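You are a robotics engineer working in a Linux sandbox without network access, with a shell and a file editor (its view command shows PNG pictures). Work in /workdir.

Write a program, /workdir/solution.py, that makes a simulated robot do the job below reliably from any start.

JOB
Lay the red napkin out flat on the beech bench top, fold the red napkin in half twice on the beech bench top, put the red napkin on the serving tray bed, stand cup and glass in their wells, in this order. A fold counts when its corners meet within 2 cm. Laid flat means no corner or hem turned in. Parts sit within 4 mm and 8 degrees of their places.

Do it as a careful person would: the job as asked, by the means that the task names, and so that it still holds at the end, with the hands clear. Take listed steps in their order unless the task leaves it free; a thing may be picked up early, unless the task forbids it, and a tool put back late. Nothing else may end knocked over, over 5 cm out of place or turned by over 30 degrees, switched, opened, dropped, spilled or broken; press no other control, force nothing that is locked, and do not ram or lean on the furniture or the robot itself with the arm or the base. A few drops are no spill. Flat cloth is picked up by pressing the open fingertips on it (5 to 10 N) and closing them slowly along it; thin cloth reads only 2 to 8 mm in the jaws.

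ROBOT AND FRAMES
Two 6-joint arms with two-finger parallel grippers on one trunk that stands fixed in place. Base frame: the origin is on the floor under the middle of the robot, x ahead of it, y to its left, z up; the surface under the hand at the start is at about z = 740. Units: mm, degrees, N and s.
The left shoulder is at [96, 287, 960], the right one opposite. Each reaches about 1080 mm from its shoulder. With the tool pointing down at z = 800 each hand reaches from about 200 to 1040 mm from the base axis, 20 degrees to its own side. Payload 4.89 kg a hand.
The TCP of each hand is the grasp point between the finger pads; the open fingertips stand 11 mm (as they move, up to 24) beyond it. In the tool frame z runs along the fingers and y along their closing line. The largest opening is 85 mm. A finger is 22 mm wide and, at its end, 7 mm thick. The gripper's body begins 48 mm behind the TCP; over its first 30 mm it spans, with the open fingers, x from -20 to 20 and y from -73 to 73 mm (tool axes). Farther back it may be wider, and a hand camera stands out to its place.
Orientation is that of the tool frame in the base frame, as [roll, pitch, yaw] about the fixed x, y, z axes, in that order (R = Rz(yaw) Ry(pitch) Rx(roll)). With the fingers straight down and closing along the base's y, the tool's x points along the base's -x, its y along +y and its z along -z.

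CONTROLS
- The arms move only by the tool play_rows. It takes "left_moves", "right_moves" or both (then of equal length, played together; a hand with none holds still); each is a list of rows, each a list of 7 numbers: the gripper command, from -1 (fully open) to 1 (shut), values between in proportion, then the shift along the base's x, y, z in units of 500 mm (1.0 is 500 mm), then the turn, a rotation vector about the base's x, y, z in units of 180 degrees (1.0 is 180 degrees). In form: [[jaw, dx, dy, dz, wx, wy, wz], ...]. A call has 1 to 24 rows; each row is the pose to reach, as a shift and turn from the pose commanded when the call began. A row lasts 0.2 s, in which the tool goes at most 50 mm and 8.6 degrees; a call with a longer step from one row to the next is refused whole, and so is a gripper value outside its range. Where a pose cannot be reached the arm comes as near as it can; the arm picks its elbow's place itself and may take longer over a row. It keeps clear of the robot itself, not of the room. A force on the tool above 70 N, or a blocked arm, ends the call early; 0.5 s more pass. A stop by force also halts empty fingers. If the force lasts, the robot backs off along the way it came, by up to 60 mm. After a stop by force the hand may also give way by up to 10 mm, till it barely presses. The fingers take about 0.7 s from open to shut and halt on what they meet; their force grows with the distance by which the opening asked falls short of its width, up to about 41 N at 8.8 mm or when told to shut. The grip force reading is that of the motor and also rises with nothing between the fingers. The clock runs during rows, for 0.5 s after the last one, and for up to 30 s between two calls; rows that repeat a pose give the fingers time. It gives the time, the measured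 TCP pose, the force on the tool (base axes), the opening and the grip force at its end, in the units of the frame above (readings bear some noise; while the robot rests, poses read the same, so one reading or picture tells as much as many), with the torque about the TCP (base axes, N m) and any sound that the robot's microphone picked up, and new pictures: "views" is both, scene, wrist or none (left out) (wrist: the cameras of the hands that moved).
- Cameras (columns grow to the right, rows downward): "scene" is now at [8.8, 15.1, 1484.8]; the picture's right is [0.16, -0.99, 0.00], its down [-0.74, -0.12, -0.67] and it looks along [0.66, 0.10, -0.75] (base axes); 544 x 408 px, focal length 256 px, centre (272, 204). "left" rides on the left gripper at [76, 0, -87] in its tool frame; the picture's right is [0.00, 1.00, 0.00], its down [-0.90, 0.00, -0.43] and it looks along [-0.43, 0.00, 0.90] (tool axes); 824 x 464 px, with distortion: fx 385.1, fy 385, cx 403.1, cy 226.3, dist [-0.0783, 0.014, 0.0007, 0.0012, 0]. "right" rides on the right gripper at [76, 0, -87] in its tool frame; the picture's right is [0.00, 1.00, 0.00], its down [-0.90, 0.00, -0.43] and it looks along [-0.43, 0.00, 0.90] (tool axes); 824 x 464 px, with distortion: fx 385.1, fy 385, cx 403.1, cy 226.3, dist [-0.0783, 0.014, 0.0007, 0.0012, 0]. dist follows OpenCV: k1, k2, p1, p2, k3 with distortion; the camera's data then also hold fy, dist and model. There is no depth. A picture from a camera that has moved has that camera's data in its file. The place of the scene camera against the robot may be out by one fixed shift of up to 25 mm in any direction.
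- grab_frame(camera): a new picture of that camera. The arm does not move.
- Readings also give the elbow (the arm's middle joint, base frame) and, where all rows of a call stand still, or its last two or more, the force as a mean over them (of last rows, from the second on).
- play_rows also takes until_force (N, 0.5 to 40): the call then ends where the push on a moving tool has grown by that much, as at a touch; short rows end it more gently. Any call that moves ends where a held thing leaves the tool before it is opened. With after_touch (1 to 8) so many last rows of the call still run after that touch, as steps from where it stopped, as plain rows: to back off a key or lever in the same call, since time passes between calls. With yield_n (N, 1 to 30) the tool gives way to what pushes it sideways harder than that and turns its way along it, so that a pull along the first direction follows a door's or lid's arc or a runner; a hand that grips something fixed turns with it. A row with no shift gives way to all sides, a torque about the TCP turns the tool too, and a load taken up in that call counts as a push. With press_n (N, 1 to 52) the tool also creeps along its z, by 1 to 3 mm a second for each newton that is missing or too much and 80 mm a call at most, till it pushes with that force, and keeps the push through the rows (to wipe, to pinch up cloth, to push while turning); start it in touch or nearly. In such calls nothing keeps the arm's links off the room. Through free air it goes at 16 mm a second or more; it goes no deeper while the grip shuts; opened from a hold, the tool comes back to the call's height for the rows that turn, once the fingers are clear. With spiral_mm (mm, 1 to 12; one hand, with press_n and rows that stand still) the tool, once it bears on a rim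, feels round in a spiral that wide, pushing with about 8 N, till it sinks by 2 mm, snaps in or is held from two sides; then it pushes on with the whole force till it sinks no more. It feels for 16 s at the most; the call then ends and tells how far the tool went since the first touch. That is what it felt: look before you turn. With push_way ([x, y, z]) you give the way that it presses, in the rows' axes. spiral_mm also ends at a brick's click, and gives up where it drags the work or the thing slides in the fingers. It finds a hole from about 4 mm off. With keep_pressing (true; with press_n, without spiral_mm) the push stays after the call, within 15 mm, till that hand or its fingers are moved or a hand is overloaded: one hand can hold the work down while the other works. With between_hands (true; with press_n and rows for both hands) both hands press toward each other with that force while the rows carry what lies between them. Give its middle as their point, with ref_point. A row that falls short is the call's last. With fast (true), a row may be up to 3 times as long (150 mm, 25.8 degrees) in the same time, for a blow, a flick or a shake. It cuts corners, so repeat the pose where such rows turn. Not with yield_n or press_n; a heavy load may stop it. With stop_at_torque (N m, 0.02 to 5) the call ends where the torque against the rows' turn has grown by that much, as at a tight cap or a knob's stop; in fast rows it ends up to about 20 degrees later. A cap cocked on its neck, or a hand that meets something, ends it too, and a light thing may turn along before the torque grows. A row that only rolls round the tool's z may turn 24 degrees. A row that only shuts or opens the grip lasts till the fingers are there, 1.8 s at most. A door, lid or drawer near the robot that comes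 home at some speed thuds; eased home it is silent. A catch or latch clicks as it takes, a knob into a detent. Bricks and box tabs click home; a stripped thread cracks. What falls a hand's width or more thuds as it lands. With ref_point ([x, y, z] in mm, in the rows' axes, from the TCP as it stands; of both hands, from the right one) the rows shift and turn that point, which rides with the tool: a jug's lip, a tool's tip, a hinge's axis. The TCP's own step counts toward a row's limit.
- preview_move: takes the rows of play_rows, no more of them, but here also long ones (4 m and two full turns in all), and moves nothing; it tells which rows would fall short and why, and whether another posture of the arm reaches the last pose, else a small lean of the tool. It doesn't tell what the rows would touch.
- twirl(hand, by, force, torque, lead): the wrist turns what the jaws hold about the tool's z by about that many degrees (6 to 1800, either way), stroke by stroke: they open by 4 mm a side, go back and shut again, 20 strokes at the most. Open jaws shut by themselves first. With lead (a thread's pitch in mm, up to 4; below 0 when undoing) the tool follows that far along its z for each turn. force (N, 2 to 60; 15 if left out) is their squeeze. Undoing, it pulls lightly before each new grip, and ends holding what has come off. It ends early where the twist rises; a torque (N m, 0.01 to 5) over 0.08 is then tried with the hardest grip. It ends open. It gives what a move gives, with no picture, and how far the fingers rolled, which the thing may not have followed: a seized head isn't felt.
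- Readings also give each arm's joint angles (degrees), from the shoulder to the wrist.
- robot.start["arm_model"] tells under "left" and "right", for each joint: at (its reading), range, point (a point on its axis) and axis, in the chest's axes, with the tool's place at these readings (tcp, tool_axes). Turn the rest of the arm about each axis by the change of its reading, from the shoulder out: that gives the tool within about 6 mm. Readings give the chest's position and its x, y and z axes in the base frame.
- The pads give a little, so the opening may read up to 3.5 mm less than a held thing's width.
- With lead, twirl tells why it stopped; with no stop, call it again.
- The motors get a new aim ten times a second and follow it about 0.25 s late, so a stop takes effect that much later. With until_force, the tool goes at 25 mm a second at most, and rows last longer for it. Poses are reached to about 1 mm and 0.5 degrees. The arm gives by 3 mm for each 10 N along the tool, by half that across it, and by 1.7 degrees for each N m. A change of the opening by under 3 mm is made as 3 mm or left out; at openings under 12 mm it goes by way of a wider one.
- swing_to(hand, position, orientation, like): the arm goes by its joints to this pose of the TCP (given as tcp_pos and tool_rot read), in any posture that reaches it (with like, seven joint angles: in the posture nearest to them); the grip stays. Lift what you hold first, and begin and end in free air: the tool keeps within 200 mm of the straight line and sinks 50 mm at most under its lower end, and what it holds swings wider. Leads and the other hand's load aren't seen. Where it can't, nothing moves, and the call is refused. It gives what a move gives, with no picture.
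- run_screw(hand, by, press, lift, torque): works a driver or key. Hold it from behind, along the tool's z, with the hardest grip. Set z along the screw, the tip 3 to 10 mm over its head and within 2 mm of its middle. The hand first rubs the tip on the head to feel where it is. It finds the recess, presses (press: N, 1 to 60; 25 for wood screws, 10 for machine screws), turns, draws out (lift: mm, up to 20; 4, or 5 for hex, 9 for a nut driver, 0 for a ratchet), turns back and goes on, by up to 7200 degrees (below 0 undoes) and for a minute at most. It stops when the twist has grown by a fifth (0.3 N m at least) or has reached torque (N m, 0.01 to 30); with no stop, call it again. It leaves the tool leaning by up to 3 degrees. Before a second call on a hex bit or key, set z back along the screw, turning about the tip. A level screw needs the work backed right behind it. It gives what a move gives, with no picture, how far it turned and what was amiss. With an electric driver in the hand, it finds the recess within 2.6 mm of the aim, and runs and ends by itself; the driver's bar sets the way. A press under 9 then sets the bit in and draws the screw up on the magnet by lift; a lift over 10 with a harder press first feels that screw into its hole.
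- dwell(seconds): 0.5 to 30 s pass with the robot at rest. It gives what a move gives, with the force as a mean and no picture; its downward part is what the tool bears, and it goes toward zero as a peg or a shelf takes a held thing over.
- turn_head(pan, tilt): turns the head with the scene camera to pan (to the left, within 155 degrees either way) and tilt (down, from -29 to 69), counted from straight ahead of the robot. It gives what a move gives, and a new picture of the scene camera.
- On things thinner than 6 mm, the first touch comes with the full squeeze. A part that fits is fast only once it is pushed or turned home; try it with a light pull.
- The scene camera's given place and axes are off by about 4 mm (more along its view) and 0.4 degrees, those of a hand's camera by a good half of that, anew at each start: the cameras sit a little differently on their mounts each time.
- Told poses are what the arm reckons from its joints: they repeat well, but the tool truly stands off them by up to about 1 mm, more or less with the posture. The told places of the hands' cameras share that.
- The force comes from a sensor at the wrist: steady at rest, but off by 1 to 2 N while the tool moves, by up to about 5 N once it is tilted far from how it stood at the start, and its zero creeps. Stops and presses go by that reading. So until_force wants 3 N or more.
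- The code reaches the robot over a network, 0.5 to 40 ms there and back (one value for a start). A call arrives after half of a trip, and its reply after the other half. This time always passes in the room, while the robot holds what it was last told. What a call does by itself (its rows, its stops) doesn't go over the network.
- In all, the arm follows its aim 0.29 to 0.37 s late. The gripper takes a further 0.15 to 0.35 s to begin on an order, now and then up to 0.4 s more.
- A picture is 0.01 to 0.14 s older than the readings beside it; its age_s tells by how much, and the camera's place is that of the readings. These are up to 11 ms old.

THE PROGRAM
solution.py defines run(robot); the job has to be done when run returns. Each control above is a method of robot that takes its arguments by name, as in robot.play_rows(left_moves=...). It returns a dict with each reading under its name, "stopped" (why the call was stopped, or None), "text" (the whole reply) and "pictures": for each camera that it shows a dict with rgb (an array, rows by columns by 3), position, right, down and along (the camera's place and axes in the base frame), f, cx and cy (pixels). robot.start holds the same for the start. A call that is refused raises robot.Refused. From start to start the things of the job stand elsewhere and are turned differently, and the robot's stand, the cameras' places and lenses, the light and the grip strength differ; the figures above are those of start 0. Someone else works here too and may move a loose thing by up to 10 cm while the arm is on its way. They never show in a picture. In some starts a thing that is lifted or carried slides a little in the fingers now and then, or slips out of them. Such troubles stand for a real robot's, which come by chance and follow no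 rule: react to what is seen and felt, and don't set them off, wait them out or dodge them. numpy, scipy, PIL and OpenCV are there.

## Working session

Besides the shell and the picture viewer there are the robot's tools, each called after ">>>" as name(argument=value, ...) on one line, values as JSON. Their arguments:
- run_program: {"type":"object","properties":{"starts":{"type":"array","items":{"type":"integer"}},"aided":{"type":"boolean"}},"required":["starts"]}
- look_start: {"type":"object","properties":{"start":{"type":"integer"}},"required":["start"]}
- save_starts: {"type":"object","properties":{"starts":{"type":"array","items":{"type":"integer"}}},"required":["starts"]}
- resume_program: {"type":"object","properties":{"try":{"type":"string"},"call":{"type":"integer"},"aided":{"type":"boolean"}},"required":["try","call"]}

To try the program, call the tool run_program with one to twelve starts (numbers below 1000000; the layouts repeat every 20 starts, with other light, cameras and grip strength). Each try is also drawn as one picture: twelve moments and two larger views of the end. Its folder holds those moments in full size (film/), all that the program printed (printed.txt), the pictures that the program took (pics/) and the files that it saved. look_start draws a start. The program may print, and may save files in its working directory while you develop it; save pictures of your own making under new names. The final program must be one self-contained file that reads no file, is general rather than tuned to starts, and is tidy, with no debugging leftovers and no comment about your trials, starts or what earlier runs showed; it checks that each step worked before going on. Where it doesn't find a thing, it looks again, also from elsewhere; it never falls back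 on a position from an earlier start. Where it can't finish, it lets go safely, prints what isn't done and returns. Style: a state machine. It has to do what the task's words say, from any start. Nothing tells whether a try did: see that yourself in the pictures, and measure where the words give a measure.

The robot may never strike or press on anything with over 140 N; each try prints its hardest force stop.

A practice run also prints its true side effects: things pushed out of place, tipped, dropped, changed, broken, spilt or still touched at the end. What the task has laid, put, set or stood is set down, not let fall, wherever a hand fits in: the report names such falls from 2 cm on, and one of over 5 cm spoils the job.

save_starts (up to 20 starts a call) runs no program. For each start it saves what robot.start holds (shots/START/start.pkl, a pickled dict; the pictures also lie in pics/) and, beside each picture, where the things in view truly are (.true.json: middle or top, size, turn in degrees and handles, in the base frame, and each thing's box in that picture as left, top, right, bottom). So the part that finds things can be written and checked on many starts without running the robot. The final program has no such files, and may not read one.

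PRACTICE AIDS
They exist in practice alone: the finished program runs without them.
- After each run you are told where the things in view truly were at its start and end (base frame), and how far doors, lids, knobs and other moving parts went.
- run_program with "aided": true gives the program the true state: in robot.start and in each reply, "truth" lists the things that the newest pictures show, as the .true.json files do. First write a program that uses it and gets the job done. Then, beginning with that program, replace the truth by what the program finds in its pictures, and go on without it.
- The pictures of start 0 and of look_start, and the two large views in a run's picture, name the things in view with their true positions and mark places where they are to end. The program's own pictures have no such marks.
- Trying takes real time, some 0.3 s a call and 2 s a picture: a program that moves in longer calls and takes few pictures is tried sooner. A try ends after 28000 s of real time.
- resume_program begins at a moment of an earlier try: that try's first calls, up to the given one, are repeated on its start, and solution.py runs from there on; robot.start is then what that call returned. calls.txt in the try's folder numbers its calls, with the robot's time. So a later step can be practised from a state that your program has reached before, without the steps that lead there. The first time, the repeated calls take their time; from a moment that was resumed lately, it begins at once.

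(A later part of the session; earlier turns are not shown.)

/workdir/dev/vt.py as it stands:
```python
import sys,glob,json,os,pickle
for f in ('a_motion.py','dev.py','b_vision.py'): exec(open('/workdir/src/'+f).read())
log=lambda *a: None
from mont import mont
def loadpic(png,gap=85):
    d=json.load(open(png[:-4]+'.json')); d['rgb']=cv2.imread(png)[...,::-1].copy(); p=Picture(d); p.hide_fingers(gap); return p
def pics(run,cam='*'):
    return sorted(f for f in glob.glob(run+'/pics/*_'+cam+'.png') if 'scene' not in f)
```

```bash
cd /workdir/src; cat e_job.py dev.py; cat ../build.sh
```

```text
# ------------------------------------------------------------------ the state machine

class Job(Worker):
    """Each state is a method that does one step and returns the next state."""
    MOST_SETBACKS, MOST_STEPS = 14, 90

    def __init__(self, robot):
        super().__init__(robot)
        self.calibrated = set()
        self.folds = self.relays = self.picks = self.pulls = 0
        self.napkin_served = False
        self.cloth = self.quad = self.plan = self.holder = self.closed_corner = None
        self.holds_corner = self.swept = False

    def run(self):
        state, setbacks = self.survey, 0
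        for _ in range(self.MOST_STEPS):
            log('==', state.__name__, self.hands.reading['time_s'])  #dev
            if state.__name__ == V.get('stop') or self.hands.reading['time_s'] > V.get('limit', 2000) or setbacks > V.get('setbacks', 99): break  #dev
            try:
                state = state()
            except Setback as setback:
                print(f"{state.__name__}: {setback}")
                log('SETBACK', setback)  #dev
                setbacks += 1
                if isinstance(setback, Missed) and self.misses < 3:
                    state = state if any(self.hands.holding.values()) else self.look_at_napkin
                else:
                    state = self.recover
            if state is None or setbacks > self.MOST_SETBACKS:
                break
        self.finish()

    def finish(self):
        try:
            self.let_go()
            self.hands.travel(Hands.REST)
        except Setback as setback:
            print(f"finish: {setback}")
        undone = [what for what, done in (
            ("fold the napkin twice", self.folds == 2), ("put the napkin on the tray", self.napkin_served),
            ("stand the cup in its well", self.cup.served), ("stand the glass in its well", self.glass.served))
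            if not done]
        print("Not done: " + "; ".join(undone) if undone else "Done.")

    def recover(self):
        if "napkin" in self.hands.holding.values() and self.folds < 2:
            self.folds = 0
        self.misses = 0
        self.let_go()
        return self.survey

    def survey(self):
        """Looks over the whole bench with both hands and finds everything on it."""
        hands, pictures = self.hands, []
        for x, back in ((510, 25), (630, 0)):
            hands.travel({h: looking_down((x, y), 480, 0, back) for h, y in zip(HANDS, (450, -170))})
            pictures += [hands.picture(h) for h in HANDS]
        bench = self.layout.bench if self.layout else Bench(pictures)
        Arm.walls = bench.high
        self.layout = Layout(bench, Tray.find(pictures, bench), (self.cup, self.glass))
        self.cloth = Cloth(pictures, bench, bench.grid(3.0))
        self.napkin_xy = self.cloth.centre
        grid = bench.grid(1.5)
        points = grid.points()
        allowed = ((bench.depth(points) > 15) * (self.cloth.grid.sample(np.float32(self.cloth.mask), points) < 0.5)
                   * np.where(self.layout.tray.distance(points) < 0, 0.7, 1.0))
        for vessel in (self.cup, self.glass):
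            if vessel.xy is None:
                vessel.xy = vessel.search(pictures, grid, allowed)
                if vessel.xy is None:
                    raise Setback(f"the {vessel.name} was not found")
                vessel.parked = False
                vessel.floor = 0.0 if self.layout.tray.distance(vessel.xy) > 0 else 10.0
            allowed *= np.linalg.norm(points - vessel.xy, axis=-1) > 45
        log('layout', bench.low, bench.high, self.layout.tray.centre, self.layout.tray.yaw, self.cup.xy, self.glass.xy, self.napkin_xy, self.layout.workplace())  #dev
        return self.prepare

    def prepare(self):
        """Calibrates each hand's camera once, and then goes on with whatever is still to do."""
        glass = self.glass
        if "left" not in self.calibrated:
            try:
                self.locate_tray()
            except Setback:
                self.layout.tray = Tray(self.layout.tray.centre, self.layout.tray.yaw + 180)
                self.locate_tray()
            self.calibrate("left", self.layout.tray.at(glass.well), Tray.HEIGHT, glass.trace_well)
            self.calibrated.add("left")
        if "right" not in self.calibrated:
            near, glass.xy = glass.xy, None
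            glass.xy = self.calibrate("right", near, glass.height, glass.trace)
            self.calibrated.add("right")
        if self.napkin_served:
            return self.serve_vessel
        return self.clear_workplace

    def clear_workplace(self):
        """Stands the cup and the glass aside, where the left hand can fetch them later."""
        in_the_way = [v for v in self.layout.vessels
                      if not v.parked and (v.floor > 0 or norm(v.xy - self.layout.workplace()) < 480)]
        for vessel in sorted(in_the_way, key=lambda v: norm(v.xy - Arm.base_of("left")[:2])):
            self.locate(vessel)
            for hand in HANDS:
                way = self.parking_way(hand, vessel, self.cloth)
                if way is not None:
                    self.move_vessel(hand, vessel, way, 0.0)
                    vessel.parked = hand == "left"
                    return self.clear_workplace
        if in_the_way:
            raise Setback("no way to stand the cup and the glass aside")
        return self.look_at_napkin

    def look_at_napkin(self):
        return (self.inspect, self.check_first_fold, self.check_second_fold)[self.folds]

    # --- laying the napkin flat

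    def inspect(self):
        """Decides from the napkin's outline how to get it flat."""
        self.folds = 0
        self.cloth = self.see_napkin()
        quad = self.quad = Quad(self.cloth)
        share = quad.area / NAPKIN ** 2
        log('quad share', round(share, 3), 'sides', quad.sides, 'diag', quad.diagonals, 'blunt', quad.bluntness, 'dents', quad.dents, 'corners', quad.corners.round().tolist())  #dev
        self.heap = truth(self.hands, 'inspected', fresh=False)  #dev
        spread = (share > 0.93 and quad.sides.min() > NAPKIN - 20 and quad.dents.max() < 18
                  and self.layout.room(quad.corners).min() > 0)
        if spread and quad.bluntness.max() > 5 and not self.swept:
            return self.smooth_corners
        if spread and quad.bluntness.max() < 7:
            self.relays = 0
            if self.pulls < 3 and (np.ptp(quad.diagonals) > 6 or quad.diagonals.min() < 1.4 * NAPKIN):
                return self.square_up
            return self.first_fold
        self.swept = False
        self.pulls = 0
        if share > 0.55 and self.relays < 4:
            return self.relay
        self.relays = 0
        return self.open_heap

    def heap_ends(self):
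        oc = self.heap[:, :2]; e1 = unit(oc[3] - oc[0]); e2 = left_of(e1)  #dev
        names = dict(O=(0, 0), FL=(203, 68), FR=(251, 10), R=(150, -204), LL=(-32, -51))  #dev
        ends = []  #dev
        for n in V['first']:  #dev
            q = oc[0] + names[n][0] * e1 + names[n][1] * e2; o = self.cloth.outline; o = o[np.linalg.norm(o - q, axis=1) < 40]  #dev
            ends.append(o[np.argmax(o @ unit(q - self.cloth.centre))])  #dev
        return ends  #dev

    def open_heap(self):
        """Lifts the heap by the ends of one of its sides, shakes it out and lays it down."""
        cloth = self.cloth
        if self.picks == 0: a, b = self.heap_ends()  #dev
        else:  #dev
            a, b = max(((self.quad.tips[k], self.quad.tips[(k + 1) % 4]) for k in range(4)), key=lambda e: min(norm(e[0] - e[1]), 330) + 100 * unit((e[0] + e[1]) / 2 - cloth.centre) @ -self.laid_toward)  #dev
        along = unit(b - a)
        inward = left_of(along) * np.sign(left_of(along) @ (cloth.centre - a))
        points = [cloth.border(end + way * 24 * along, inward) + 13 * inward for end, way in ((a, 1), (b, -1))]
        if self.picks == 0 and V['first'][0] == 'O': points[0] = a - 18 * cloth.outward(a)  #dev
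        if self.picks == 0 and V['first'][0] == 'LL': points[0] = a - 15 * cloth.outward(a) + 8 * along  #dev
        upright = [grips for grips in pairs_of_grips(*points) if max(norm(p[4:]) for p in grips.values()) < 9]
        grips, plan = self.plan_pair(upright[:4], lambda grips: FROM_A_HEAP.plan(
            self.layout, grips, grips, [bearing(inward), bearing(-inward)], [0, 180]))
        if plan is None:
            spot = cloth.centre + 30 * unit(self.layout.workplace() - cloth.centre)
            self.slide(spot, self.layout.workplace() - cloth.centre, wrap(90 - bearing(along), 180), expected=cloth)
            return self.inspect
        log('heap ends', a, b, plan.centre, bearing(plan.forward), bearing(-inward))  #dev
        self.pinch(grips, 42, expected=cloth)
        self.picks += 1
        self.lay(plan, taut=V.get('taut') if self.picks == 1 else None, shaken=V.get('shake'))
        self.release(HANDS, 46)
        return self.inspect

    def relay(self):
        """Takes the best hem by its ends, rather the one that trailed last, and lays the napkin down afresh, the same side up."""
        quad, inset, side = self.quad, 12.0, 42.0
        flaws = (quad.bluntness + np.roll(quad.bluntness, -1) + quad.dents / 2
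                 + np.abs(quad.sides - NAPKIN) / 3)
        flaws -= [20 * left_of(quad.along(k)) @ self.laid_toward for k in range(4)]
        for k in np.argsort(flaws):
            along, inward = quad.along(k), left_of(quad.along(k))
            ends = [corner + way * (side + blunt) * along for corner, blunt, way in zip(
                (quad.corner(k), quad.corner(k + 1)), np.roll(np.maximum(quad.bluntness - 4, 0), -k), (1, -1))]
            shares = [(end - quad.corner(k)) @ along / quad.sides[k] for end in ends]
            points = [quad.on_side(k, share) + inset * inward for share in shares]
            grips, plan = self.plan_pair(pairs_of_grips(*points)[:4], lambda grips: FROM_A_HEM.plan(
                self.layout, grips, grips, [bearing(-inward)], [0, 180]))
            if plan:
                log('relay side', k, flaws, plan.centre, bearing(plan.forward))  #dev
                self.pinch(grips, 40, expected=self.cloth)
                self.relays += 1
                self.lay(plan, taut=norm(points[0] - points[1]) + NAPKIN + 2 - quad.sides[k])
                self.release(HANDS, 40)
                return self.inspect
        return self.open_heap

    def smooth_corners(self):
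        self.swept = True
        for corner in self.quad.corners[self.quad.bluntness > 5]:
            self.sweep(corner, unit(corner - self.quad.centre))
        return self.inspect

    def square_up(self):
        """Presses on the ends of the shorter diagonal and draws them apart."""
        self.pulls += 1
        hands, k = self.hands, int(np.argmin(self.quad.diagonals))
        a, b = self.quad.corner(k), self.quad.corner(k + 2)
        pull = np.clip(1.425 * NAPKIN - self.quad.diagonals[k], 5, 25)
        for grips in pairs_of_grips(a - 28 * unit(a - b), b + 28 * unit(a - b)):
            hover = {h: at_height(p, HOVER) for h, p in grips.items()}
            if hands.route(hover) is not None:
                hands.travel(hover, gap=0.0)
                self.confirm("right", self.cloth)
                hands.move({h: [at_height(p, 4)] for h, p in grips.items()}, step=25.0)
                hands.grip(HANDS, [0] * 5, press_n=4)
                outward = unit(grips["left"][:2] - grips["right"][:2]) * pull / 2
                hands.move({h: [shifted(p, SIDE[h] * outward)] for h, p in hands.poses().items()}, step=2.0, press_n=4)
                hands.move({h: [at_height(p, HOVER)] for h, p in hands.poses().items()})
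                break
        return self.inspect

    # --- folding

    def first_fold(self):
        """Lifts the napkin by the ends of a middle line, so that it hangs doubled, and lays it down."""
        quad, options = self.quad, []
        for k in sorted((0, 1), key=lambda k: -abs(quad.along(k)[0])):
            a, b = quad.on_side(k), quad.on_side(k + 2)
            options += pairs_of_grips(a + 14 * unit(b - a), b + 14 * unit(a - b))[:3]

        def allows_second(centre):
            return all(self.second_grips(centre + (87, aside), centre + (-87, aside)) for aside in (-12, 12))

        grips, plan = self.plan_pair(options, lambda grips: FIRST_FOLD.plan(self.layout, grips, allows_second))
        if plan is None:
            return self.relay
        log('F1 plan', plan.centre, grips)  #dev
        self.pinch(grips, 44, V.get('f1', 7.0), expected=self.cloth)
        truth(self.hands, 'pinch1')  #dev
        self.lay(plan)
        self.release(HANDS, 30)
        self.folds = 1
        return self.check_first_fold

    @staticmethod
    def second_grips(spine, hems):
        """The left hand by the middle of the fold, the right one well inside the middle of the hems."""
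        a, b = spine + V.get('ins', 18) * unit(hems - spine), hems + V.get('inh', 40) * unit(spine - hems)
        return [grips for grips in pairs_of_grips(a, b) if norm(grips["left"][:2] - a) < 1]

    def check_first_fold(self):
        self.cloth = self.see_napkin(height=380.0, cell=1.0)
        quad = self.quad = Quad(self.cloth)
        log('fold1 sides', quad.sides, 'blunt', quad.bluntness, 'dents', quad.dents, 'corners', quad.corners.round().tolist())  #dev
        truth(self.hands, 'FOLD1', fresh=False)  #dev
        return self.second_fold

    def second_fold(self):
        """Does the same across the doubled napkin, with a wide pinch that takes both layers."""
        quad, self.closed_corner = self.quad, heading(45)
        k = int(np.argmin([left_of(quad.along(k))[0] for k in range(4)]))

        def allows_towing(centre):
            return len(tow_ways(self.layout, centre + 100 * self.closed_corner, centre)) > 1

        across, middle = left_of(unit(quad.along(k) - quad.along(k + 2))), (quad.corner(k + 2) + quad.corner(k + 3)) / 2
        spine, hems = (self.cloth.border(middle, way * across) for way in (1, -1))
        log('F2 line', spine, hems, bearing(quad.along(k)), bearing(-quad.along(k + 2)))  #dev
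        grips, plan = self.plan_pair(self.second_grips(spine, hems),
                                     lambda grips: SECOND_FOLD.plan(self.layout, grips, allows_towing))
        if plan is None:
            raise Setback("no room for the second fold")
        log('F2 plan', plan.centre, grips)  #dev
        self.pinch(grips, V.get('op2', 76), V.get('f2', 5.0), expected=self.cloth)
        truth(self.hands, 'pinch2')  #dev
        [self.hands.picture(h) for h in HANDS]  #dev
        self.lay(plan)
        self.release(HANDS, 30)
        self.folds = 2
        return self.check_second_fold

    def check_second_fold(self):
        self.cloth = self.see_napkin(height=320.0, cell=1.0)
        quad = self.quad = Quad(self.cloth)
        log('fold2 sides', quad.sides, 'blunt', quad.bluntness, 'dents', quad.dents, 'corners', quad.corners.round().tolist())  #dev
        truth(self.hands, 'FOLD2', fresh=False)  #dev
        return self.serve_napkin

    # --- serving

    def serve_napkin(self):
        """Draws the folded napkin onto the tray's bed by its closed corner."""
        hands, quad = self.hands, self.quad
        self.locate_tray()
        k = int(np.argmax(quad.corners @ self.closed_corner))
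        facing = unit(quad.corner(k) - quad.centre)
        spot = quad.tips[k] - 22 * facing
        for (fingers, turns), side in itertools.product(tow_ways(self.layout, spot, quad.centre), (0, 180)):
            grip = grip_at("left", spot, bearing(facing) + side)
            if grip is None:
                continue
            way = [within_reach("left", pose(xy, 32, grip[3] + turn)) for xy, turn in zip(fingers, turns)]
            way = way[:-2] + [at_height(way[-2], 26), at_height(way[-1], 16)]
            if Hands.is_free({"left": grip, "right": Hands.REST["right"]}, {"left": way}):
                break
        else:
            raise Setback("no way onto the tray")
        hands.travel({"left": at_height(grip, Hands.TRAVEL_HEIGHT), "right": Hands.REST["right"]})
        self.pinch({"left": grip}, 56, expected=self.cloth)
        hands.move({"left": way}, step=25.0)
        self.check_cloth_held()
        self.release(["left"], 56)
        self.napkin_xy, self.closed_corner = self.layout.tray.at(Tray.BED), heading(bearing(facing) + turns[-1])
        return self.check_served

    def check_served(self):
        self.cloth = self.see_napkin(height=320.0, cell=1.0)
        quad = self.quad = Quad(self.cloth)
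        tray = self.layout.tray
        log('served off', quad.centre - tray.at(Tray.BED), 'turn', wrap(bearing(quad.along(0)) - tray.yaw, 90))  #dev
        truth(self.hands, 'SERVED', fresh=False)  #dev
        self.napkin_served = True
        return self.serve_vessel

    def serve_vessel(self):
        """Stands the cup, and then the glass, in its well."""
        vessel = next((v for v in (self.cup, self.glass) if not v.served), None)
        if vessel is None:
            return None
        if vessel.floor == 0:
            self.locate_tray()
        well = self.layout.tray.at(vessel.well)
        self.locate(vessel, ["left"])
        way = self.carry_way("left", vessel, well, self.cloth)
        if way is None:
            raise Setback(f"no way to carry the {vessel.name}")
        self.move_vessel("left", vessel, way, Tray.FLOOR)
        self.locate(vessel, ["left"])
        log('vessel off', vessel.xy - well)  #dev
        vessel.served = norm(vessel.xy - well) < 3
        return self.serve_vessel


def run(robot):
    V.update(variant())  #dev
    Job(robot).run()
import os, json, time
V={}
def log(*a):
    with open('log.txt','a') as f, np.printoptions(precision=1,suppress=True,linewidth=200): print(*a,file=f)
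def variant():
    d='/workdir/dev/q'
    for f in sorted(os.listdir(d)):
        if f.endswith('.todo'):
            try: os.rename(f'{d}/{f}',f'{d}/{f}.done')
            except OSError: continue
            v=json.load(open(f'{d}/{f}.done')); log('variant',v); return v
    return {}
def thing(H,name='red napkin'):
    tr=H.reading.get('truth')
    if tr is None: return None
    if isinstance(tr,dict): tr=tr['things']
    for t in tr:
        if t['name']==name: return t
def show(H,tag):
    L=H.reading
    log(tag,'t',L['time_s'],*[f"| {h[0]} {H.pose(h).round(1).tolist()} F{L[h+'_force']} gap {L[h+'_finger_gap']} ff {L[h+'_finger_force']}" for h in HANDS])
def truth(H,tag,fresh=True):
    if 'truth' not in H.reading: return
    if fresh: H.call('grab_frame',camera='scene')
    n=thing(H)
    if not n: log('T',tag,None); return
    oc=np.array(n['own_corners']); D=cdist(oc,oc)
    log('T',tag,'t',H.reading['time_s'],oc.astype(int).tolist(),'open',n['lies_open'],'top',n['top_z'],'pairs',np.sort(D[np.triu_indices(4,1)])[[0,1,5]].round(1))
    return oc
#!/bin/sh
cd /workdir/src
if [ "$1" = final ]; then cat head.py a_motion.py b_vision.py c_plan.py d_skills.py e_job.py | grep -v '#dev$' > ../solution.py
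else cat a_motion.py dev.py b_vision.py c_plan.py d_skills.py e_job.py $1 > ../solution.py; fi
python3 -m py_compile ../solution.py
```

```bash
cd /workdir; cat src/x_r.py src/x_k.py src/x_h.py; cat dev/pp.py dev/sn.py dev/q.py; ls runs | tail -15; grep -n "" runs/072_start5/log.txt | tail -32 | cut -c1-260
```

```text
class Exp(Job):
    def setup(self, low, high, tray):
        b=Bench.__new__(Bench); b.low,b.high=np.array(low,float),np.array(high,float); Arm.walls=b.high
        self.layout=Layout(b,Tray(tray[:2],tray[2]),())
    def oc(self,tag,quiet=False):
        H=self.hands; H.call('grab_frame',camera='scene'); n=thing(H)
        if n is None: log('Q',tag,'unseen'); return None
        oc=np.array(n['own_corners'],float); d=lambda i,j: round(norm(oc[i]-oc[j]))
        if not quiet: log('Q',tag,'t',H.reading['time_s'],(oc-[0,0,740]).astype(int).tolist(),'sides',d(0,1),d(1,2),d(2,3),d(3,0),'diag',d(0,2),d(1,3),'top',n['top_z']-740,'open',n['lies_open'])
        self.napkin_xy=np.array(n['centre'][:2],float); return oc[:,:2]
    def shot(self,name,xy=None,height=380,half=220,px=520):
        xy=self.napkin_xy if xy is None else xy
        g=Grid.around(xy,half,2*half/px); m=Map([self.view(xy,height)],g,2.)
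        im=np.dstack([np.exp(m.mix(np.float32(v)))-6 for v in np.eye(3)[::-1]]).clip(0,255).astype(np.uint8)
        cv2.imwrite(name+'.png',im[::-1,::-1])
    def pull(self,a,b,force,hold,press=10,most=40,stride=5):
        hands=self.hands
        for grips in pairs_of_grips(a,b):
            hover={h:at_height(p,HOVER) for h,p in grips.items()}
            if hands.route(hover) is None: continue
            hands.travel(hover,gap=0.0)
            hands.move({h:[at_height(p,4)] for h,p in grips.items()},step=25.0)
            hands.grip(HANDS,[0]*5,press_n=press)
            w=unit(grips['left'][:2]-grips['right'][:2]); out=[]
            for k in range(most//stride):
                hands.move({h:[shifted(p,SIDE[h]*w*stride/2)] for h,p in hands.poses().items()},step=2.5,press_n=press)
                f=(hands.force('right')[:2]-hands.force('left')[:2])@w/2; out.append(float(round(f,1)))
                if f>force: break
            log('pulled',out,round(norm(hands.pose('left')[:2]-hands.pose('right')[:2])-norm(a-b))); self.oc('held')
            if hold: hands.call('dwell',seconds=hold)
            hands.move({h:[at_height(p,HOVER)] for h,p in hands.poses().items()})
            return self.oc('free')
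        log('no grips')
def run(robot):
    V.update(variant()); E=Exp(robot); E.setup(*V.get('layout',[(435,-295),(1225,895),(673,481,253)]))
    try: experiment(E,E.hands)
    except Setback as e: log('SETBACK',e,'END')
    pass
def stretch(E,a,b,amount,press=4):
    H=E.hands
    for grips in pairs_of_grips(a,b):
        hover={h:at_height(p,HOVER) for h,p in grips.items()}
        if H.route(hover) is None: continue
        H.travel(hover,gap=0.0); H.move({h:[at_height(p,4)] for h,p in grips.items()},step=25.0)
        H.grip(HANDS,[0]*5,press_n=press); w=unit(grips['left'][:2]-grips['right'][:2])
        H.move({h:[shifted(p,SIDE[h]*w*amount/2)] for h,p in H.poses().items()},step=2.0,press_n=press)
        log('stretch',round(amount),'F',((H.force('right')[:2]-H.force('left')[:2])@w/2).round(1)); E.oc('held')
        H.move({h:[at_height(p,HOVER)] for h,p in H.poses().items()}); return
def low(E,name,yaws=(45,135),hand='right',dist=300,z=110):
    H=E.hands; ims=[]
    for yaw in yaws:
        p=nearest_yaw(hand,looking_down(E.napkin_xy-dist*heading(yaw),z,yaw,-35))
        try: H.travel({hand:p})
        except Setback: continue
        ims.append(np.uint8(H.picture(hand).rgb[:340,:,::-1])[::-1,::-1])
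    if ims: cv2.imwrite(name+'.png',np.vstack(ims))
def arrange(grips,mid,z,turn,tilt=0,extra=0,keep=0):
    c=middle_of(grips)
    return {h:within_reach(h,pose(np.asarray(mid)+turned((p[:2]-c)*(1+extra/2/norm(p[:2]-c)),turn),z,p[3]+turn,keep*turned(p[4:],turn)+(-tilt,0))) for h,p in grips.items()}
def through(H,stages,step,**k): H.move({h:[s[h] for s in stages] for h in HANDS},step=step,**k)
def edge_lay(E,g,length,y,margin,turn,op,tag,lift=None,extra=0,tilt=0,z=40):
    H=E.hands; xe=E.layout.bench.low[0]; c=middle_of(g); top=length+35
    st=[arrange(g,c+d,zz,0,keep=1) for d,zz in (lift or [(0,100),(0,top)])]; c=middle_of(st[-1]); goal=np.array([xe-25,y]); n=1+int(abs(turn)/15)
    st+=[arrange(g,c+(goal-c)*k/n,top,turn*k/n,0,extra*k/n,min(1,2-2*k/n)) for k in range(1,n+1)]
    through(H,st,40); H.call('dwell',seconds=1); E.oc(tag+' hang')
    through(H,[arrange(g,goal,z+15,turn,0,extra)],30); H.call('dwell',seconds=V.get('rest',0.5)); E.oc(tag+' below')
    through(H,[arrange(g,(xe+60,y),z,turn,tilt,extra),arrange(g,(xe+length+margin-25,y),V.get('z2',25),turn,tilt,extra),arrange(g,(xe+length+margin,y),8,turn,tilt,extra)],V.get('speed',20)); E.oc(tag+' laid')
    E.release(HANDS,op); return E.oc(tag+' off')
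def best_grip(h,xy,closing,turn=0):
    return min((nearest_yaw(h,pose(xy,0,bearing(closing)+t)) for t in (90,-90)),key=lambda p:abs(p[3]+turn/2-Arm(h,p).azimuth))
def look(E,h=430,cell=1.5):
    E.cloth=E.see_napkin(height=h,cell=cell); q=Quad(E.cloth); log('quad',round(q.area/NAPKIN**2,3),'sides',q.sides,'diag',q.diagonals,'blunt',q.bluntness,'dents',q.dents); return q
def facing(q,way): return int(np.argmin([left_of(q.along(k))@way for k in range(4)]))
def relay_far(E,y=0):
    q=look(E); k=facing(q,np.array([1,0])); n=left_of(q.along(k)); s=V.get('side',42)/q.sides[k]
    pts=sorted([q.on_side(k,t)+12*n for t in (s,1-s)],key=lambda p:-p[1])
    g={h:best_grip(h,p,n) for h,p in zip(HANDS,pts)}; E.pinch(g,40)
    return edge_lay(E,g,330,y,30,wrap(90-bearing(pts[0]-pts[1])),40,'RE',lift=[(0,100),(150*n,250),(300*n,365)],extra=V.get('x0',0))
def fold1(E,y=0):
    q=look(E); k=facing(q,np.array([0,1])); a,b=q.on_side(k),q.on_side(k+2); u=unit(b-a); i=V.get('in1',14)
    g={'left':best_grip('left',a+i*u,left_of(u)),'right':best_grip('right',b-i*u,left_of(u))}; E.pinch(g,V.get('op1',44),9)
    oc=edge_lay(E,g,175,y,V.get('m1',40),wrap(90-bearing(a-b)),30,'F1',extra=V.get('x1',0),tilt=V.get('t1',20))
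    pairs(oc,'F1'); return oc
def pairs(oc,tag):
    D=cdist(oc,oc); log('R',tag,np.sort(D[np.triu_indices(4,1)]).round(0),(oc-oc.mean(0)).round().astype(int).tolist() if tag=='F2' else '')
def fold2(E,y=0):
    H=E.hands; q=look(E,380,1.0); k=facing(q,np.array([1,0])); a,b=q.on_side(k),q.on_side(k+2); u=unit(b-a)
    pa,pb=a+V.get('ins',18)*u,b-V.get('inh',40)*u
    le=V.get('lean',12); g={'left':nearest_yaw('left',pose(pa,0,bearing(u),le*u),prefer=-170),'right':nearest_yaw('right',pose(pb,0,bearing(-u),-le*u))}
    log('grips',g,clearance(*g.values()))
    op=V.get('op2',76); H.travel({h:at_height(p,HOVER) for h,p in g.items()},gap=op)
    H.move({h:[at_height(p,7)] for h,p in g.items()},step=25.0)
    H.grip(HANDS,[op]*5+list(np.arange(op-V.get('cs',15),11,-V.get('cs',15)))+[V.get('ask',0)]*5,press_n=V.get('f2',10)); show(H,'pinched'); H.holding={h:'napkin' for h in HANDS}; E.oc('pinched')
    oc=edge_lay(E,g,175,y,V.get('m2',50),wrap(90-bearing(a-b)),30,'F2',extra=V.get('x2',0),tilt=V.get('t2',20))
    pairs(oc,'F2'); return oc
def wide_shot(E,name,half=150,px=440):
    g=Grid.around(E.napkin_xy,half,2*half/px); m=Map([E.view(E.napkin_xy,330)],g,4.)
    im=np.dstack([np.exp(m.mix(np.float32(v)))-6 for v in np.eye(3)[::-1]]).clip(0,255).astype(np.uint8); cv2.imwrite(name+'.png',im[::-1,::-1])

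_poss=Arm.is_possible
def _p(self):
    return self.spare_reach()>=0 and abs(self.roll)<=171 and self.clears_walls()
Arm.is_possible=_p
def jaw_pose(xy,z,yaw,tilt,g):
    a=np.radians(tilt); drop=57-np.sqrt(57**2-max(g/2-5,0)**2)
    d=g/2*np.array([np.cos(a),np.sin(a)])+drop*np.array([np.sin(a),-np.cos(a)])
    return pose(np.asarray(xy)+[d[0],0],z+d[1],yaw,(tilt,0))
def crop(H,name,hands=HANDS):
    ims=[np.uint8(H.picture(h).rgb[20:400,200:610,::-1]) for h in hands]; cv2.imwrite(name+'.png',np.vstack(ims))
def drag(E,H,spots,goals,press=4):
    g={h:nearest_yaw(h,pose(spots[h],0,90*SIDE[h])) for h in HANDS}
    H.travel({h:at_height(p,40) for h,p in g.items()},gap=0.0)
    H.move({h:[at_height(p,6)] for h,p in g.items()},step=20); H.grip(HANDS,[0]*5,press_n=press)
    H.move({h:[shifted(H.pose(h),goals[h]-spots[h])] for h in HANDS},step=8,press_n=press)
    H.move({h:[at_height(H.pose(h),40)] for h in HANDS})
def face_grip(E,H,xe,ys,L,tag='',pics=True):
    a,g,deep=V['tilt'],V['g'],V['deep']; s,c=np.sin(np.radians(a)),np.cos(np.radians(a))
    P=lambda h,x,z,g=g: jaw_pose((xe+x,ys[h]),z,90*SIDE[h],a,g)
    H.travel({h:P(h,-L-12,30) for h in HANDS},gap=g)
    H.move({h:[P(h,-L-12,-deep),P(h,min(-L+deep*s/c,-5),-deep)] for h in HANDS},step=12)
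    if pics: crop(H,tag+'a')
    x0=min(-L+deep*s/c,-5); way=[(x0+dx,-deep+dz) for dx,dz in V['arc']]
    H.move({h:[P(h,x,z) for x,z in way] for h in HANDS},step=5)
    if pics: crop(H,tag+'b')
    x,z=way[-1]; gs=[g*k for k in (0.8,0.6,0.4,0.2,0,0,0,0)]
    H.play({h:[P(h,x,z,g)]+[P(h,x,z,q) for q in gs[:-1]] for h in HANDS},{h:gs for h in HANDS}); show(H,'face')
    if pics: crop(H,tag+'c')
def carry(E,H,goals,length,tag='',pics=True):
    S=H.poses(); ways={}
    for h in HANDS:
        def at(t,z,tilt,dx=0): return within_reach(h,pose(S[h][:2]+t*(goals[h]-S[h][:2])+[dx,0],z,S[h][3],(tilt,0)))
        ways[h]=[at(0.2,0.24*length,10),at(0.42,0.42*length,0),at(0.62,0.38*length,-15),at(0.9,0.15*length,-V['back'])]
        last=ways[h][-1]
    H.move(ways,step=25); E.oc('hover')
    if pics: crop(H,tag+'d')
    H.move({h:[within_reach(h,pose(goals[h],V['end'],S[h][3],(-V['back'],0)))] for h in HANDS},step=10); E.oc('down')
    if pics: crop(H,tag+'e')
    R=H.poses(); gs=[12,20,28,28,28]
    H.play({h:[shifted(R[h],up=0.35*q*np.sin(np.radians(V['back']))+1) for q in gs] for h in HANDS},{h:gs for h in HANDS})
    H.move({h:[shifted(H.pose(h),(25,0),6),shifted(H.pose(h),(35,0),60)] for h in HANDS},step=10); oc=E.oc('off')
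    if pics: crop(H,tag+'f')
    return oc
# pp.py run start t0 t1 ... : raw hand pictures in a time window
from sn import *
ims=[]
for a in sys.argv[2:]:
    s,t0,t1=a.split(':'); d=f'/workdir/runs/{sys.argv[1]}_start{s}'
    for t,f in timed(d):
        if float(t0)<=t<=float(t1) and 'scene' not in f:
            im=cv2.imread(f); cv2.putText(im,f'{s} {t} {f[-12:]}',(3,15),0,0.55,(0,255,0),2); ims.append(im)
n=int(os.environ.get('COLS',2)); sc=float(os.environ.get('SC',0.85))
while len(ims)%n: ims.append(ims[0]*0)
cv2.imwrite('m.png',cv2.resize(np.vstack([np.hstack(ims[i:i+n]) for i in range(0,len(ims),n)]),None,fx=sc,fy=sc,interpolation=cv2.INTER_AREA))
# sn.py run tag start:index ... -> top-down views of what the program saw at logged moments
from vt import *
import re
def timed(d):
    ts=[float(l.split()[1]) for l in open(d+'/calls.txt') if 'grab_frame' in l]
    fs=sorted(glob.glob(d+'/pics/*.png'))[3:]
    return list(zip(ts,fs))
def colour(P,g,z=2.):
    m=Map(P,g,z)
    return np.ascontiguousarray(np.dstack([np.exp(m.mix(np.float32(v)))-6 for v in np.eye(3)[::-1]]).clip(0,255).astype(np.uint8))
def moments(d,tag):
    out=[];t0=0
    for l in open(d+'/log.txt'):
        if l.startswith('== '): t0=float(l.split()[2])
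        if l.startswith('T '+tag): out.append((t0,float(l.split()[3]),np.array(eval(l[l.index('[['):l.index(']]')+2]))))
    return out
if __name__=='__main__':
    run,tag=sys.argv[1:3]; ims=[]; half=float(os.environ.get('HALF',240)); px=int(os.environ.get('PX',380))
    for a in sys.argv[3:]:
        s,idx=a.split(':'); d=f'/workdir/runs/{run}_start{s}'; M=moments(d,tag)
        for i in (range(len(M)) if idx=='*' else map(int,idx.split(','))):
            t0,t1,oc=M[i]
            P=[loadpic(f) for t,f in timed(d) if t0<t<=t1+0.05 and 'scene' not in f]
            c=(oc[:,:2].min(0)+oc[:,:2].max(0))/2
            if tag=='FOLD1' or tag=='FOLD2' or tag=='SERVED':
                g=Grid.around(c,330,3.); m=Map(P,g,2.); r=g.morph((m.mix(RED)>0.45)&m.seen,cv2.MORPH_CLOSE,8); lab,n=ndimage.label(r); k=1+np.argmax(ndimage.sum(r,lab,range(1,n+1))); c=g.points()[lab==k].mean(0)
            g=Grid.around(c,half,2*half/px); im=colour(P,g)
            for q in oc: cv2.circle(im,tuple(((q[:2]-g.low)/g.cell)[::-1].astype(int).tolist()),3,(255,0,0),-1)
            im=np.ascontiguousarray(im[::-1,::-1][:px,:px]); cv2.putText(im,f'{s}:{i}',(3,15),0,0.55,(0,255,0),2); ims.append(im)
    n=int(os.environ.get('COLS',4))
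    while len(ims)%n: ims.append(ims[0]*0)
    cv2.imwrite('m.png',np.vstack([np.hstack(ims[i:i+n]) for i in range(0,len(ims),n)]))
import os,json,shutil
def queue(vs):
    shutil.rmtree('/workdir/dev/q',ignore_errors=True); os.makedirs('/workdir/dev/q'); os.chmod('/workdir/dev/q',0o777)
    for i,v in enumerate(vs): json.dump(v,open(f'/workdir/dev/q/{i:03d}.todo','w'))
071_start7
071_start8
071_start9
072_start0
072_start1
072_start10
072_start11
072_start2
072_start3
072_start4
072_start5
072_start6
072_start7
072_start8
072_start9
48:== inspect 195.1
49:quad share 0.988 sides [358.7 352.6 347.8 346.1] diag [499.9 493.6] blunt [2.3 3.5 1.4 2.5] dents [14.7 10.3  0.2 10.6] corners [[765.0, 154.0], [407.0, 151.0], [415.0, -202.0], [762.0, -192.0]]
50:T inspected t 202.7 [[764, 156, 741], [411, 146, 746], [411, -200, 742], [764, -190, 741]] open 0.98 top 752.0 pairs [346.  346.  501.3]
51:== square_up 202.7
52:  gain 0 wrong 547
53:== inspect 212.5
54:quad share 0.984 sides [351.8 350.5 345.2 354.6] diag [492.2 499.2] blunt [5.7 1.5 3.9 4. ] dents [ 3.9  2.4 11.7 14.1] corners [[413.0, 151.0], [415.0, -201.0], [766.0, -193.0], [767.0, 153.0]]
55:T inspected t 217.2 [[764, 156, 741], [408, 150, 741], [411, -200, 742], [764, -191, 741]] open 0.99 top 749.0 pairs [347.  350.  501.3]
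56:== smooth_corners 217.2
57:== inspect 225.2
58:quad share 0.989 sides [354.1 350.5 345.9 357.8] diag [496.1 499.7] blunt [5.3 1.7 4.  4.2] dents [ 5.   1.1 11.6 15. ] corners [[410.0, 154.0], [415.0, -201.0], [765.0, -192.0], [767.0, 154.0]]
59:T inspected t 232.6 [[764, 156, 741], [408, 150, 741], [411, -200, 742], [764, -191, 741]] open 0.99 top 749.0 pairs [347.  350.  501.3]
60:== first_fold 232.6
61:F1 plan [514.5 -26. ] {'left': array([588.5, 127.6, 740. , -89.7,   0. ,  -0. ]), 'right': array([ 590.2, -190.9,  740. ,   90.3,    0. ,    0. ])}
62:  gain 0 wrong 2657
63:pinched t 246.4 | l [588.6, 127.5, 740.9, -89.9, 0.2, 0.0] F[-1.1, 1.2, 7.5] gap 2.1 ff 20.5 | r [589.8, -190.1, 741.2, 90.5, 0.1, -0.3] F[-1.3, -0.2, 7.8] gap 2.1 ff 20.7
64:T pinch1 t 246.4 [[747, 160, 741], [427, 152, 741], [429, -204, 741], [749, -192, 741]] open 0.91 top 755.0 pairs [320.1 320.2 483.3]
65:T hang t 251.7 [[372, 164, 787], [359, 156, 783], [352, -197, 783], [360, -187, 782]] open 0.1 top 962.0 pairs [ 12.8  15.8 361.6]
66:== check_first_fold 258.9
67:fold1 sides [175.9 361.5 178.3 355.6] blunt [1.9 3.2 2.7 4.8] dents [ 9.4  3.   5.8 10.3] corners [[615.0, 151.0], [440.0, 163.0], [440.0, -198.0], [618.0, -205.0]]
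68:T FOLD1 t 263.3 [[439, 165, 741], [438, 157, 743], [439, -197, 741], [438, -189, 741]] open 0.51 top 756.0 pairs [  8.1   8.3 362. ]
69:== second_fold 263.3
70:F2 line [609.1 -16.7] [431.1 -17.3] 90.42456283392686 89.98967282105839
71:F2 plan [514.5 -26. ] {'left': array([ 591.1,  -16.8,  740. , -179.8,  -11. ,   -0. ]), 'right': array([471.1, -17.2, 740. ,   0.2,  11. ,   0. ])}
72:  gain 0 wrong 4106
73:pinched t 284.1 | l [589.6, -16.8, 743.3, -179.8, -10.8, 0.2] F[0.0, 1.0, 5.7] gap 4.5 ff 3.4 | r [472.2, -16.5, 743.5, 0.5, 11.4, -0.1] F[-0.1, -0.1, 4.8] gap 2.7 ff 6.3
74:T pinch2 t 284.1 [[455, 148, 741], [449, 131, 743], [444, -164, 741], [450, -164, 741]] open 0.43 top 774.0 pairs [  6.   18.1 312.2]
75:T hang t 292.8 [[353, -74, 780], [346, -91, 806], [351, -118, 805], [358, -104, 798]] open 0.07 top 980.0 pairs [17.1 19.4 50.6]
76:== check_second_fold 299.9
77:fold2 sides [201.2 160.8 170.2 179.7] blunt [18.7  0.5  1.6  3.2] dents [-0.8  1.8  2.1  4.6] corners [[460.0, 82.0], [468.0, -119.0], [628.0, -125.0], [636.0, 45.0]]
78:T FOLD2 t 306.1 [[432, -81, 741], [453, -97, 743], [461, -118, 746], [454, -101, 741]] open 0.28 top 770.0 pairs [ 4.6 19.1 47.3]
79:== serve_napkin 306.1
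```

```bash
cd /workdir/dev; python3 pp.py 072 5:283:286 1:0:0 ; grep -n "pinch2\|F2 plan" ../runs/072_start{1,4}/log.txt | cut -c1-200; tail -45 ../runs/072_start5/calls.txt | cut -c1-150; cp m.png m1.png; python3 sn.py 072 FOLD1 5:0 1:0 4:0 ; cp m.png m2.png;  HALF=160 python3 sn.py 072 FOLD2 5:0 1:0 4:0
```

```text
../runs/072_start1/log.txt:90:F2 plan [ 418.5 -124. ] {'left': array([ 495.6, -113.8,  740. , -179.9,   -6. ,   -0. ]), 'right': array([ 376.1, -114.1,  740. ,    0.1,    6. ,    0. ])}
../runs/072_start1/log.txt:93:T pinch2 t 309.1 [[344, 42, 741], [340, 22, 751], [354, -259, 741], [359, -259, 741]] open 0.43 top 771.0 pairs [  5.   22.7 301.4]
../runs/072_start4/log.txt:73:F2 plan [570.5   2. ] {'left': array([ 650.9,    5.9,  740. , -181. ,  -11. ,    0.2]), 'right': array([525.5,   8. , 740. ,  -1. ,  11. ,  -0.2])}
../runs/072_start4/log.txt:76:T pinch2 t 284.2 [[503, 153, 742], [504, 154, 742], [497, -137, 741], [516, -135, 741]] open 0.42 top 771.0 pairs [  1.4  19.1 291.1]
103 217.2 s grab_frame
104 221.2 s play_rows
105 222.5 s play_rows
106 225.2 s play_rows
107 227.2 s play_rows
108 227.2 s grab_frame
109 229.2 s play_rows
110 229.2 s grab_frame
111 232.6 s play_rows
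112 232.6 s grab_frame
113 237.5 s play_rows
114 237.6 s grab_frame
115 238.9 s play_rows
116 246.4 s play_rows
117 246.4 s grab_frame
118 250.1 s play_rows
119 251.7 s dwell
120 251.7 s grab_frame
121 256.2 s play_rows
122 257.5 s play_rows
123 258.9 s play_rows
124 261.3 s play_rows
125 261.3 s grab_frame
126 263.3 s play_rows
127 263.3 s grab_frame
128 268.0 s play_rows
129 268.1 s grab_frame
130 269.4 s play_rows
131 284.1 s play_rows
132 284.1 s grab_frame
133 284.1 s grab_frame
134 284.2 s grab_frame
135 289.7 s play_rows
136 291.2 s play_rows
137 292.8 s dwell
138 292.8 s grab_frame
139 297.3 s play_rows
140 298.6 s play_rows
141 299.9 s play_rows
142 304.1 s play_rows
143 304.1 s grab_frame
144 306.1 s play_rows
145 306.1 s grab_frame
146 307.5 s play_rows
147 311.4 s play_rows
```

View /workdir/dev/m1.png

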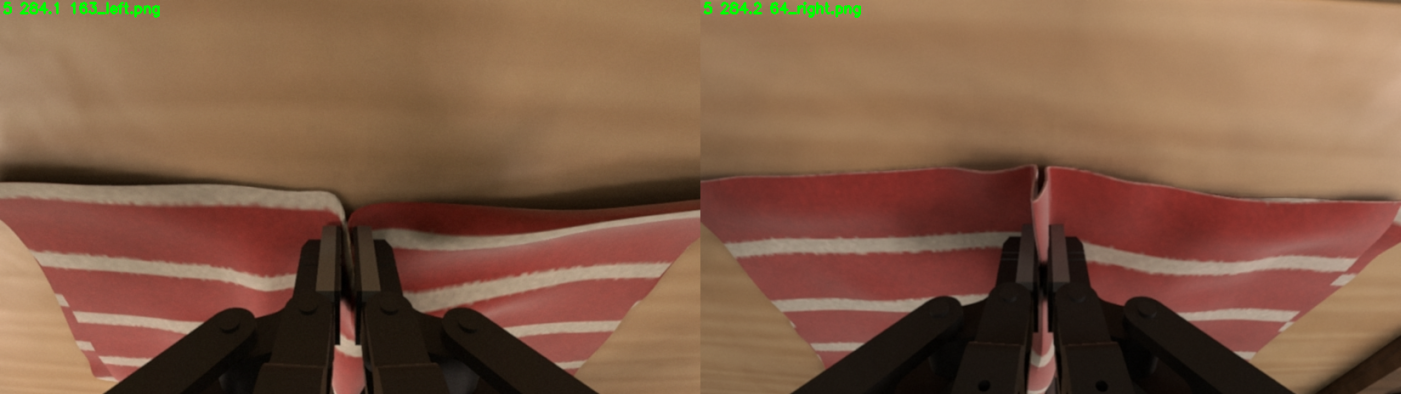

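View /workdir/dev/m2.png

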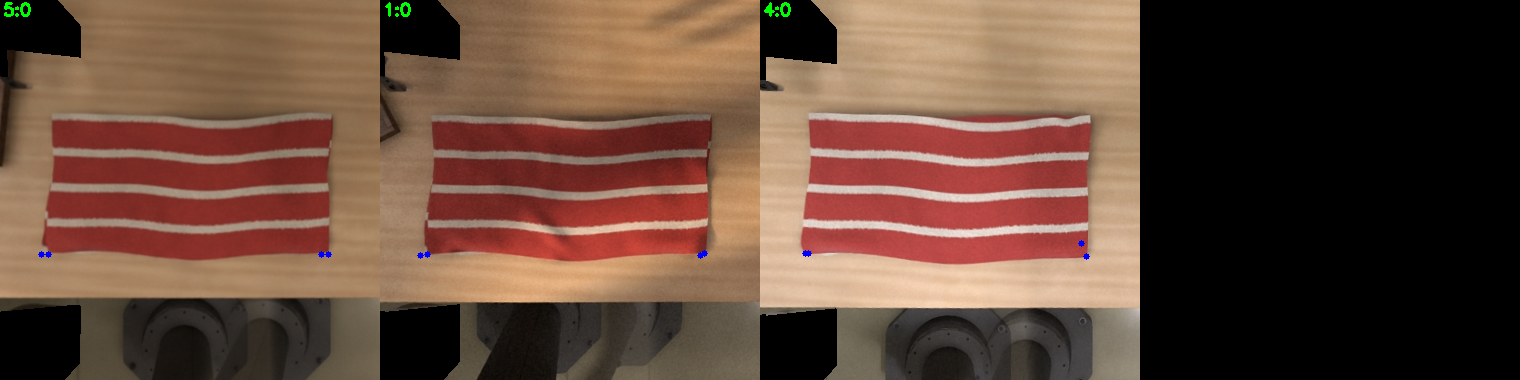

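View /workdir/dev/m.png

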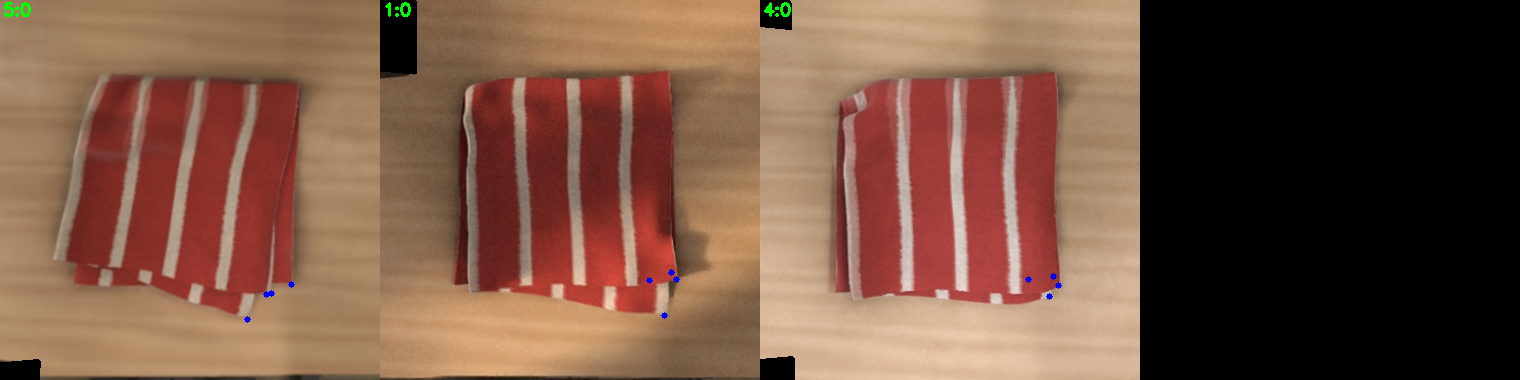

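```bash
cd /workdir/runs; for d in 0[4-7]*; do if [ -f $d/log.txt ] && grep -q "^R F" $d/log.txt; then echo "$d $(head -1 $d/log.txt | cut -c9-150 | sed 's/.layout.*\]\],//') | $(grep '^pinched' $d/log.txt | tail -1| grep -o 'gap [0-9.]*' | tr '\n' ' ') $(grep '^R F' $d/log.txt | cut -c1-90| tr '\n' ' ')"; fi; done; ls -d 0[5-7]* | tr '\n' ' '
```

```text
064_start4 {} | gap 2.2 gap 4.1  R F1 [ 11.  18. 340. 351. 358. 369.]  
068_start4 {} | gap 6.3 gap 3.3  R F2 [ 4.  6.  8. 15. 16. 17.] [[-10, 6], [6, -2], [1, -6], [4, 2]] 
069_start4 {'t2': 0} | gap 6.3 gap 4.4  R F2 [17. 18. 25. 25. 27. 37.] [[-12, 14], [13, -13], [-5, -12], [5, 11]] 
070_start4 {'op2': 64, 'inh': 30} | gap 3.7 gap 4.1  R F2 [10. 14. 17. 60. 62. 74.] [[-35, 34], [21, -14], [4, -14], [10, -6]] 
050_start10 050_start8 050_start9 051_start0 051_start10 051_start12 051_start15 051_start17 051_start2 051_start3 051_start4 051_start5 051_start7 051_start8 051_start9 052_start4 053_start1 053_start11 053_start13 053_start14 053_start16 053_start18 053_start2 053_start3 053_start5 053_start6 053_start8 053_start9 054_start15 054_start16 054_start19 054_start2 054_start22 054_start27 054_start29 054_start3 054_start4 054_start5 054_start7 054_start9 055_start4 056_start9 057_start4 058_start4 059_start4 060_start4 061_start4 062_start4 063_start4 064_start4 065_start4 066_start4 067_start4 068_start4 069_start4 070_start4 071_start0 071_start1 071_start10 071_start11 071_start2 071_start3 071_start4 071_start5 071_start6 071_start7 071_start8 071_start9 072_start0 072_start1 072_start10 072_start11 072_start2 072_start3 072_start4 072_start5 072_start6 072_start7 072_start8 072_start9 
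```

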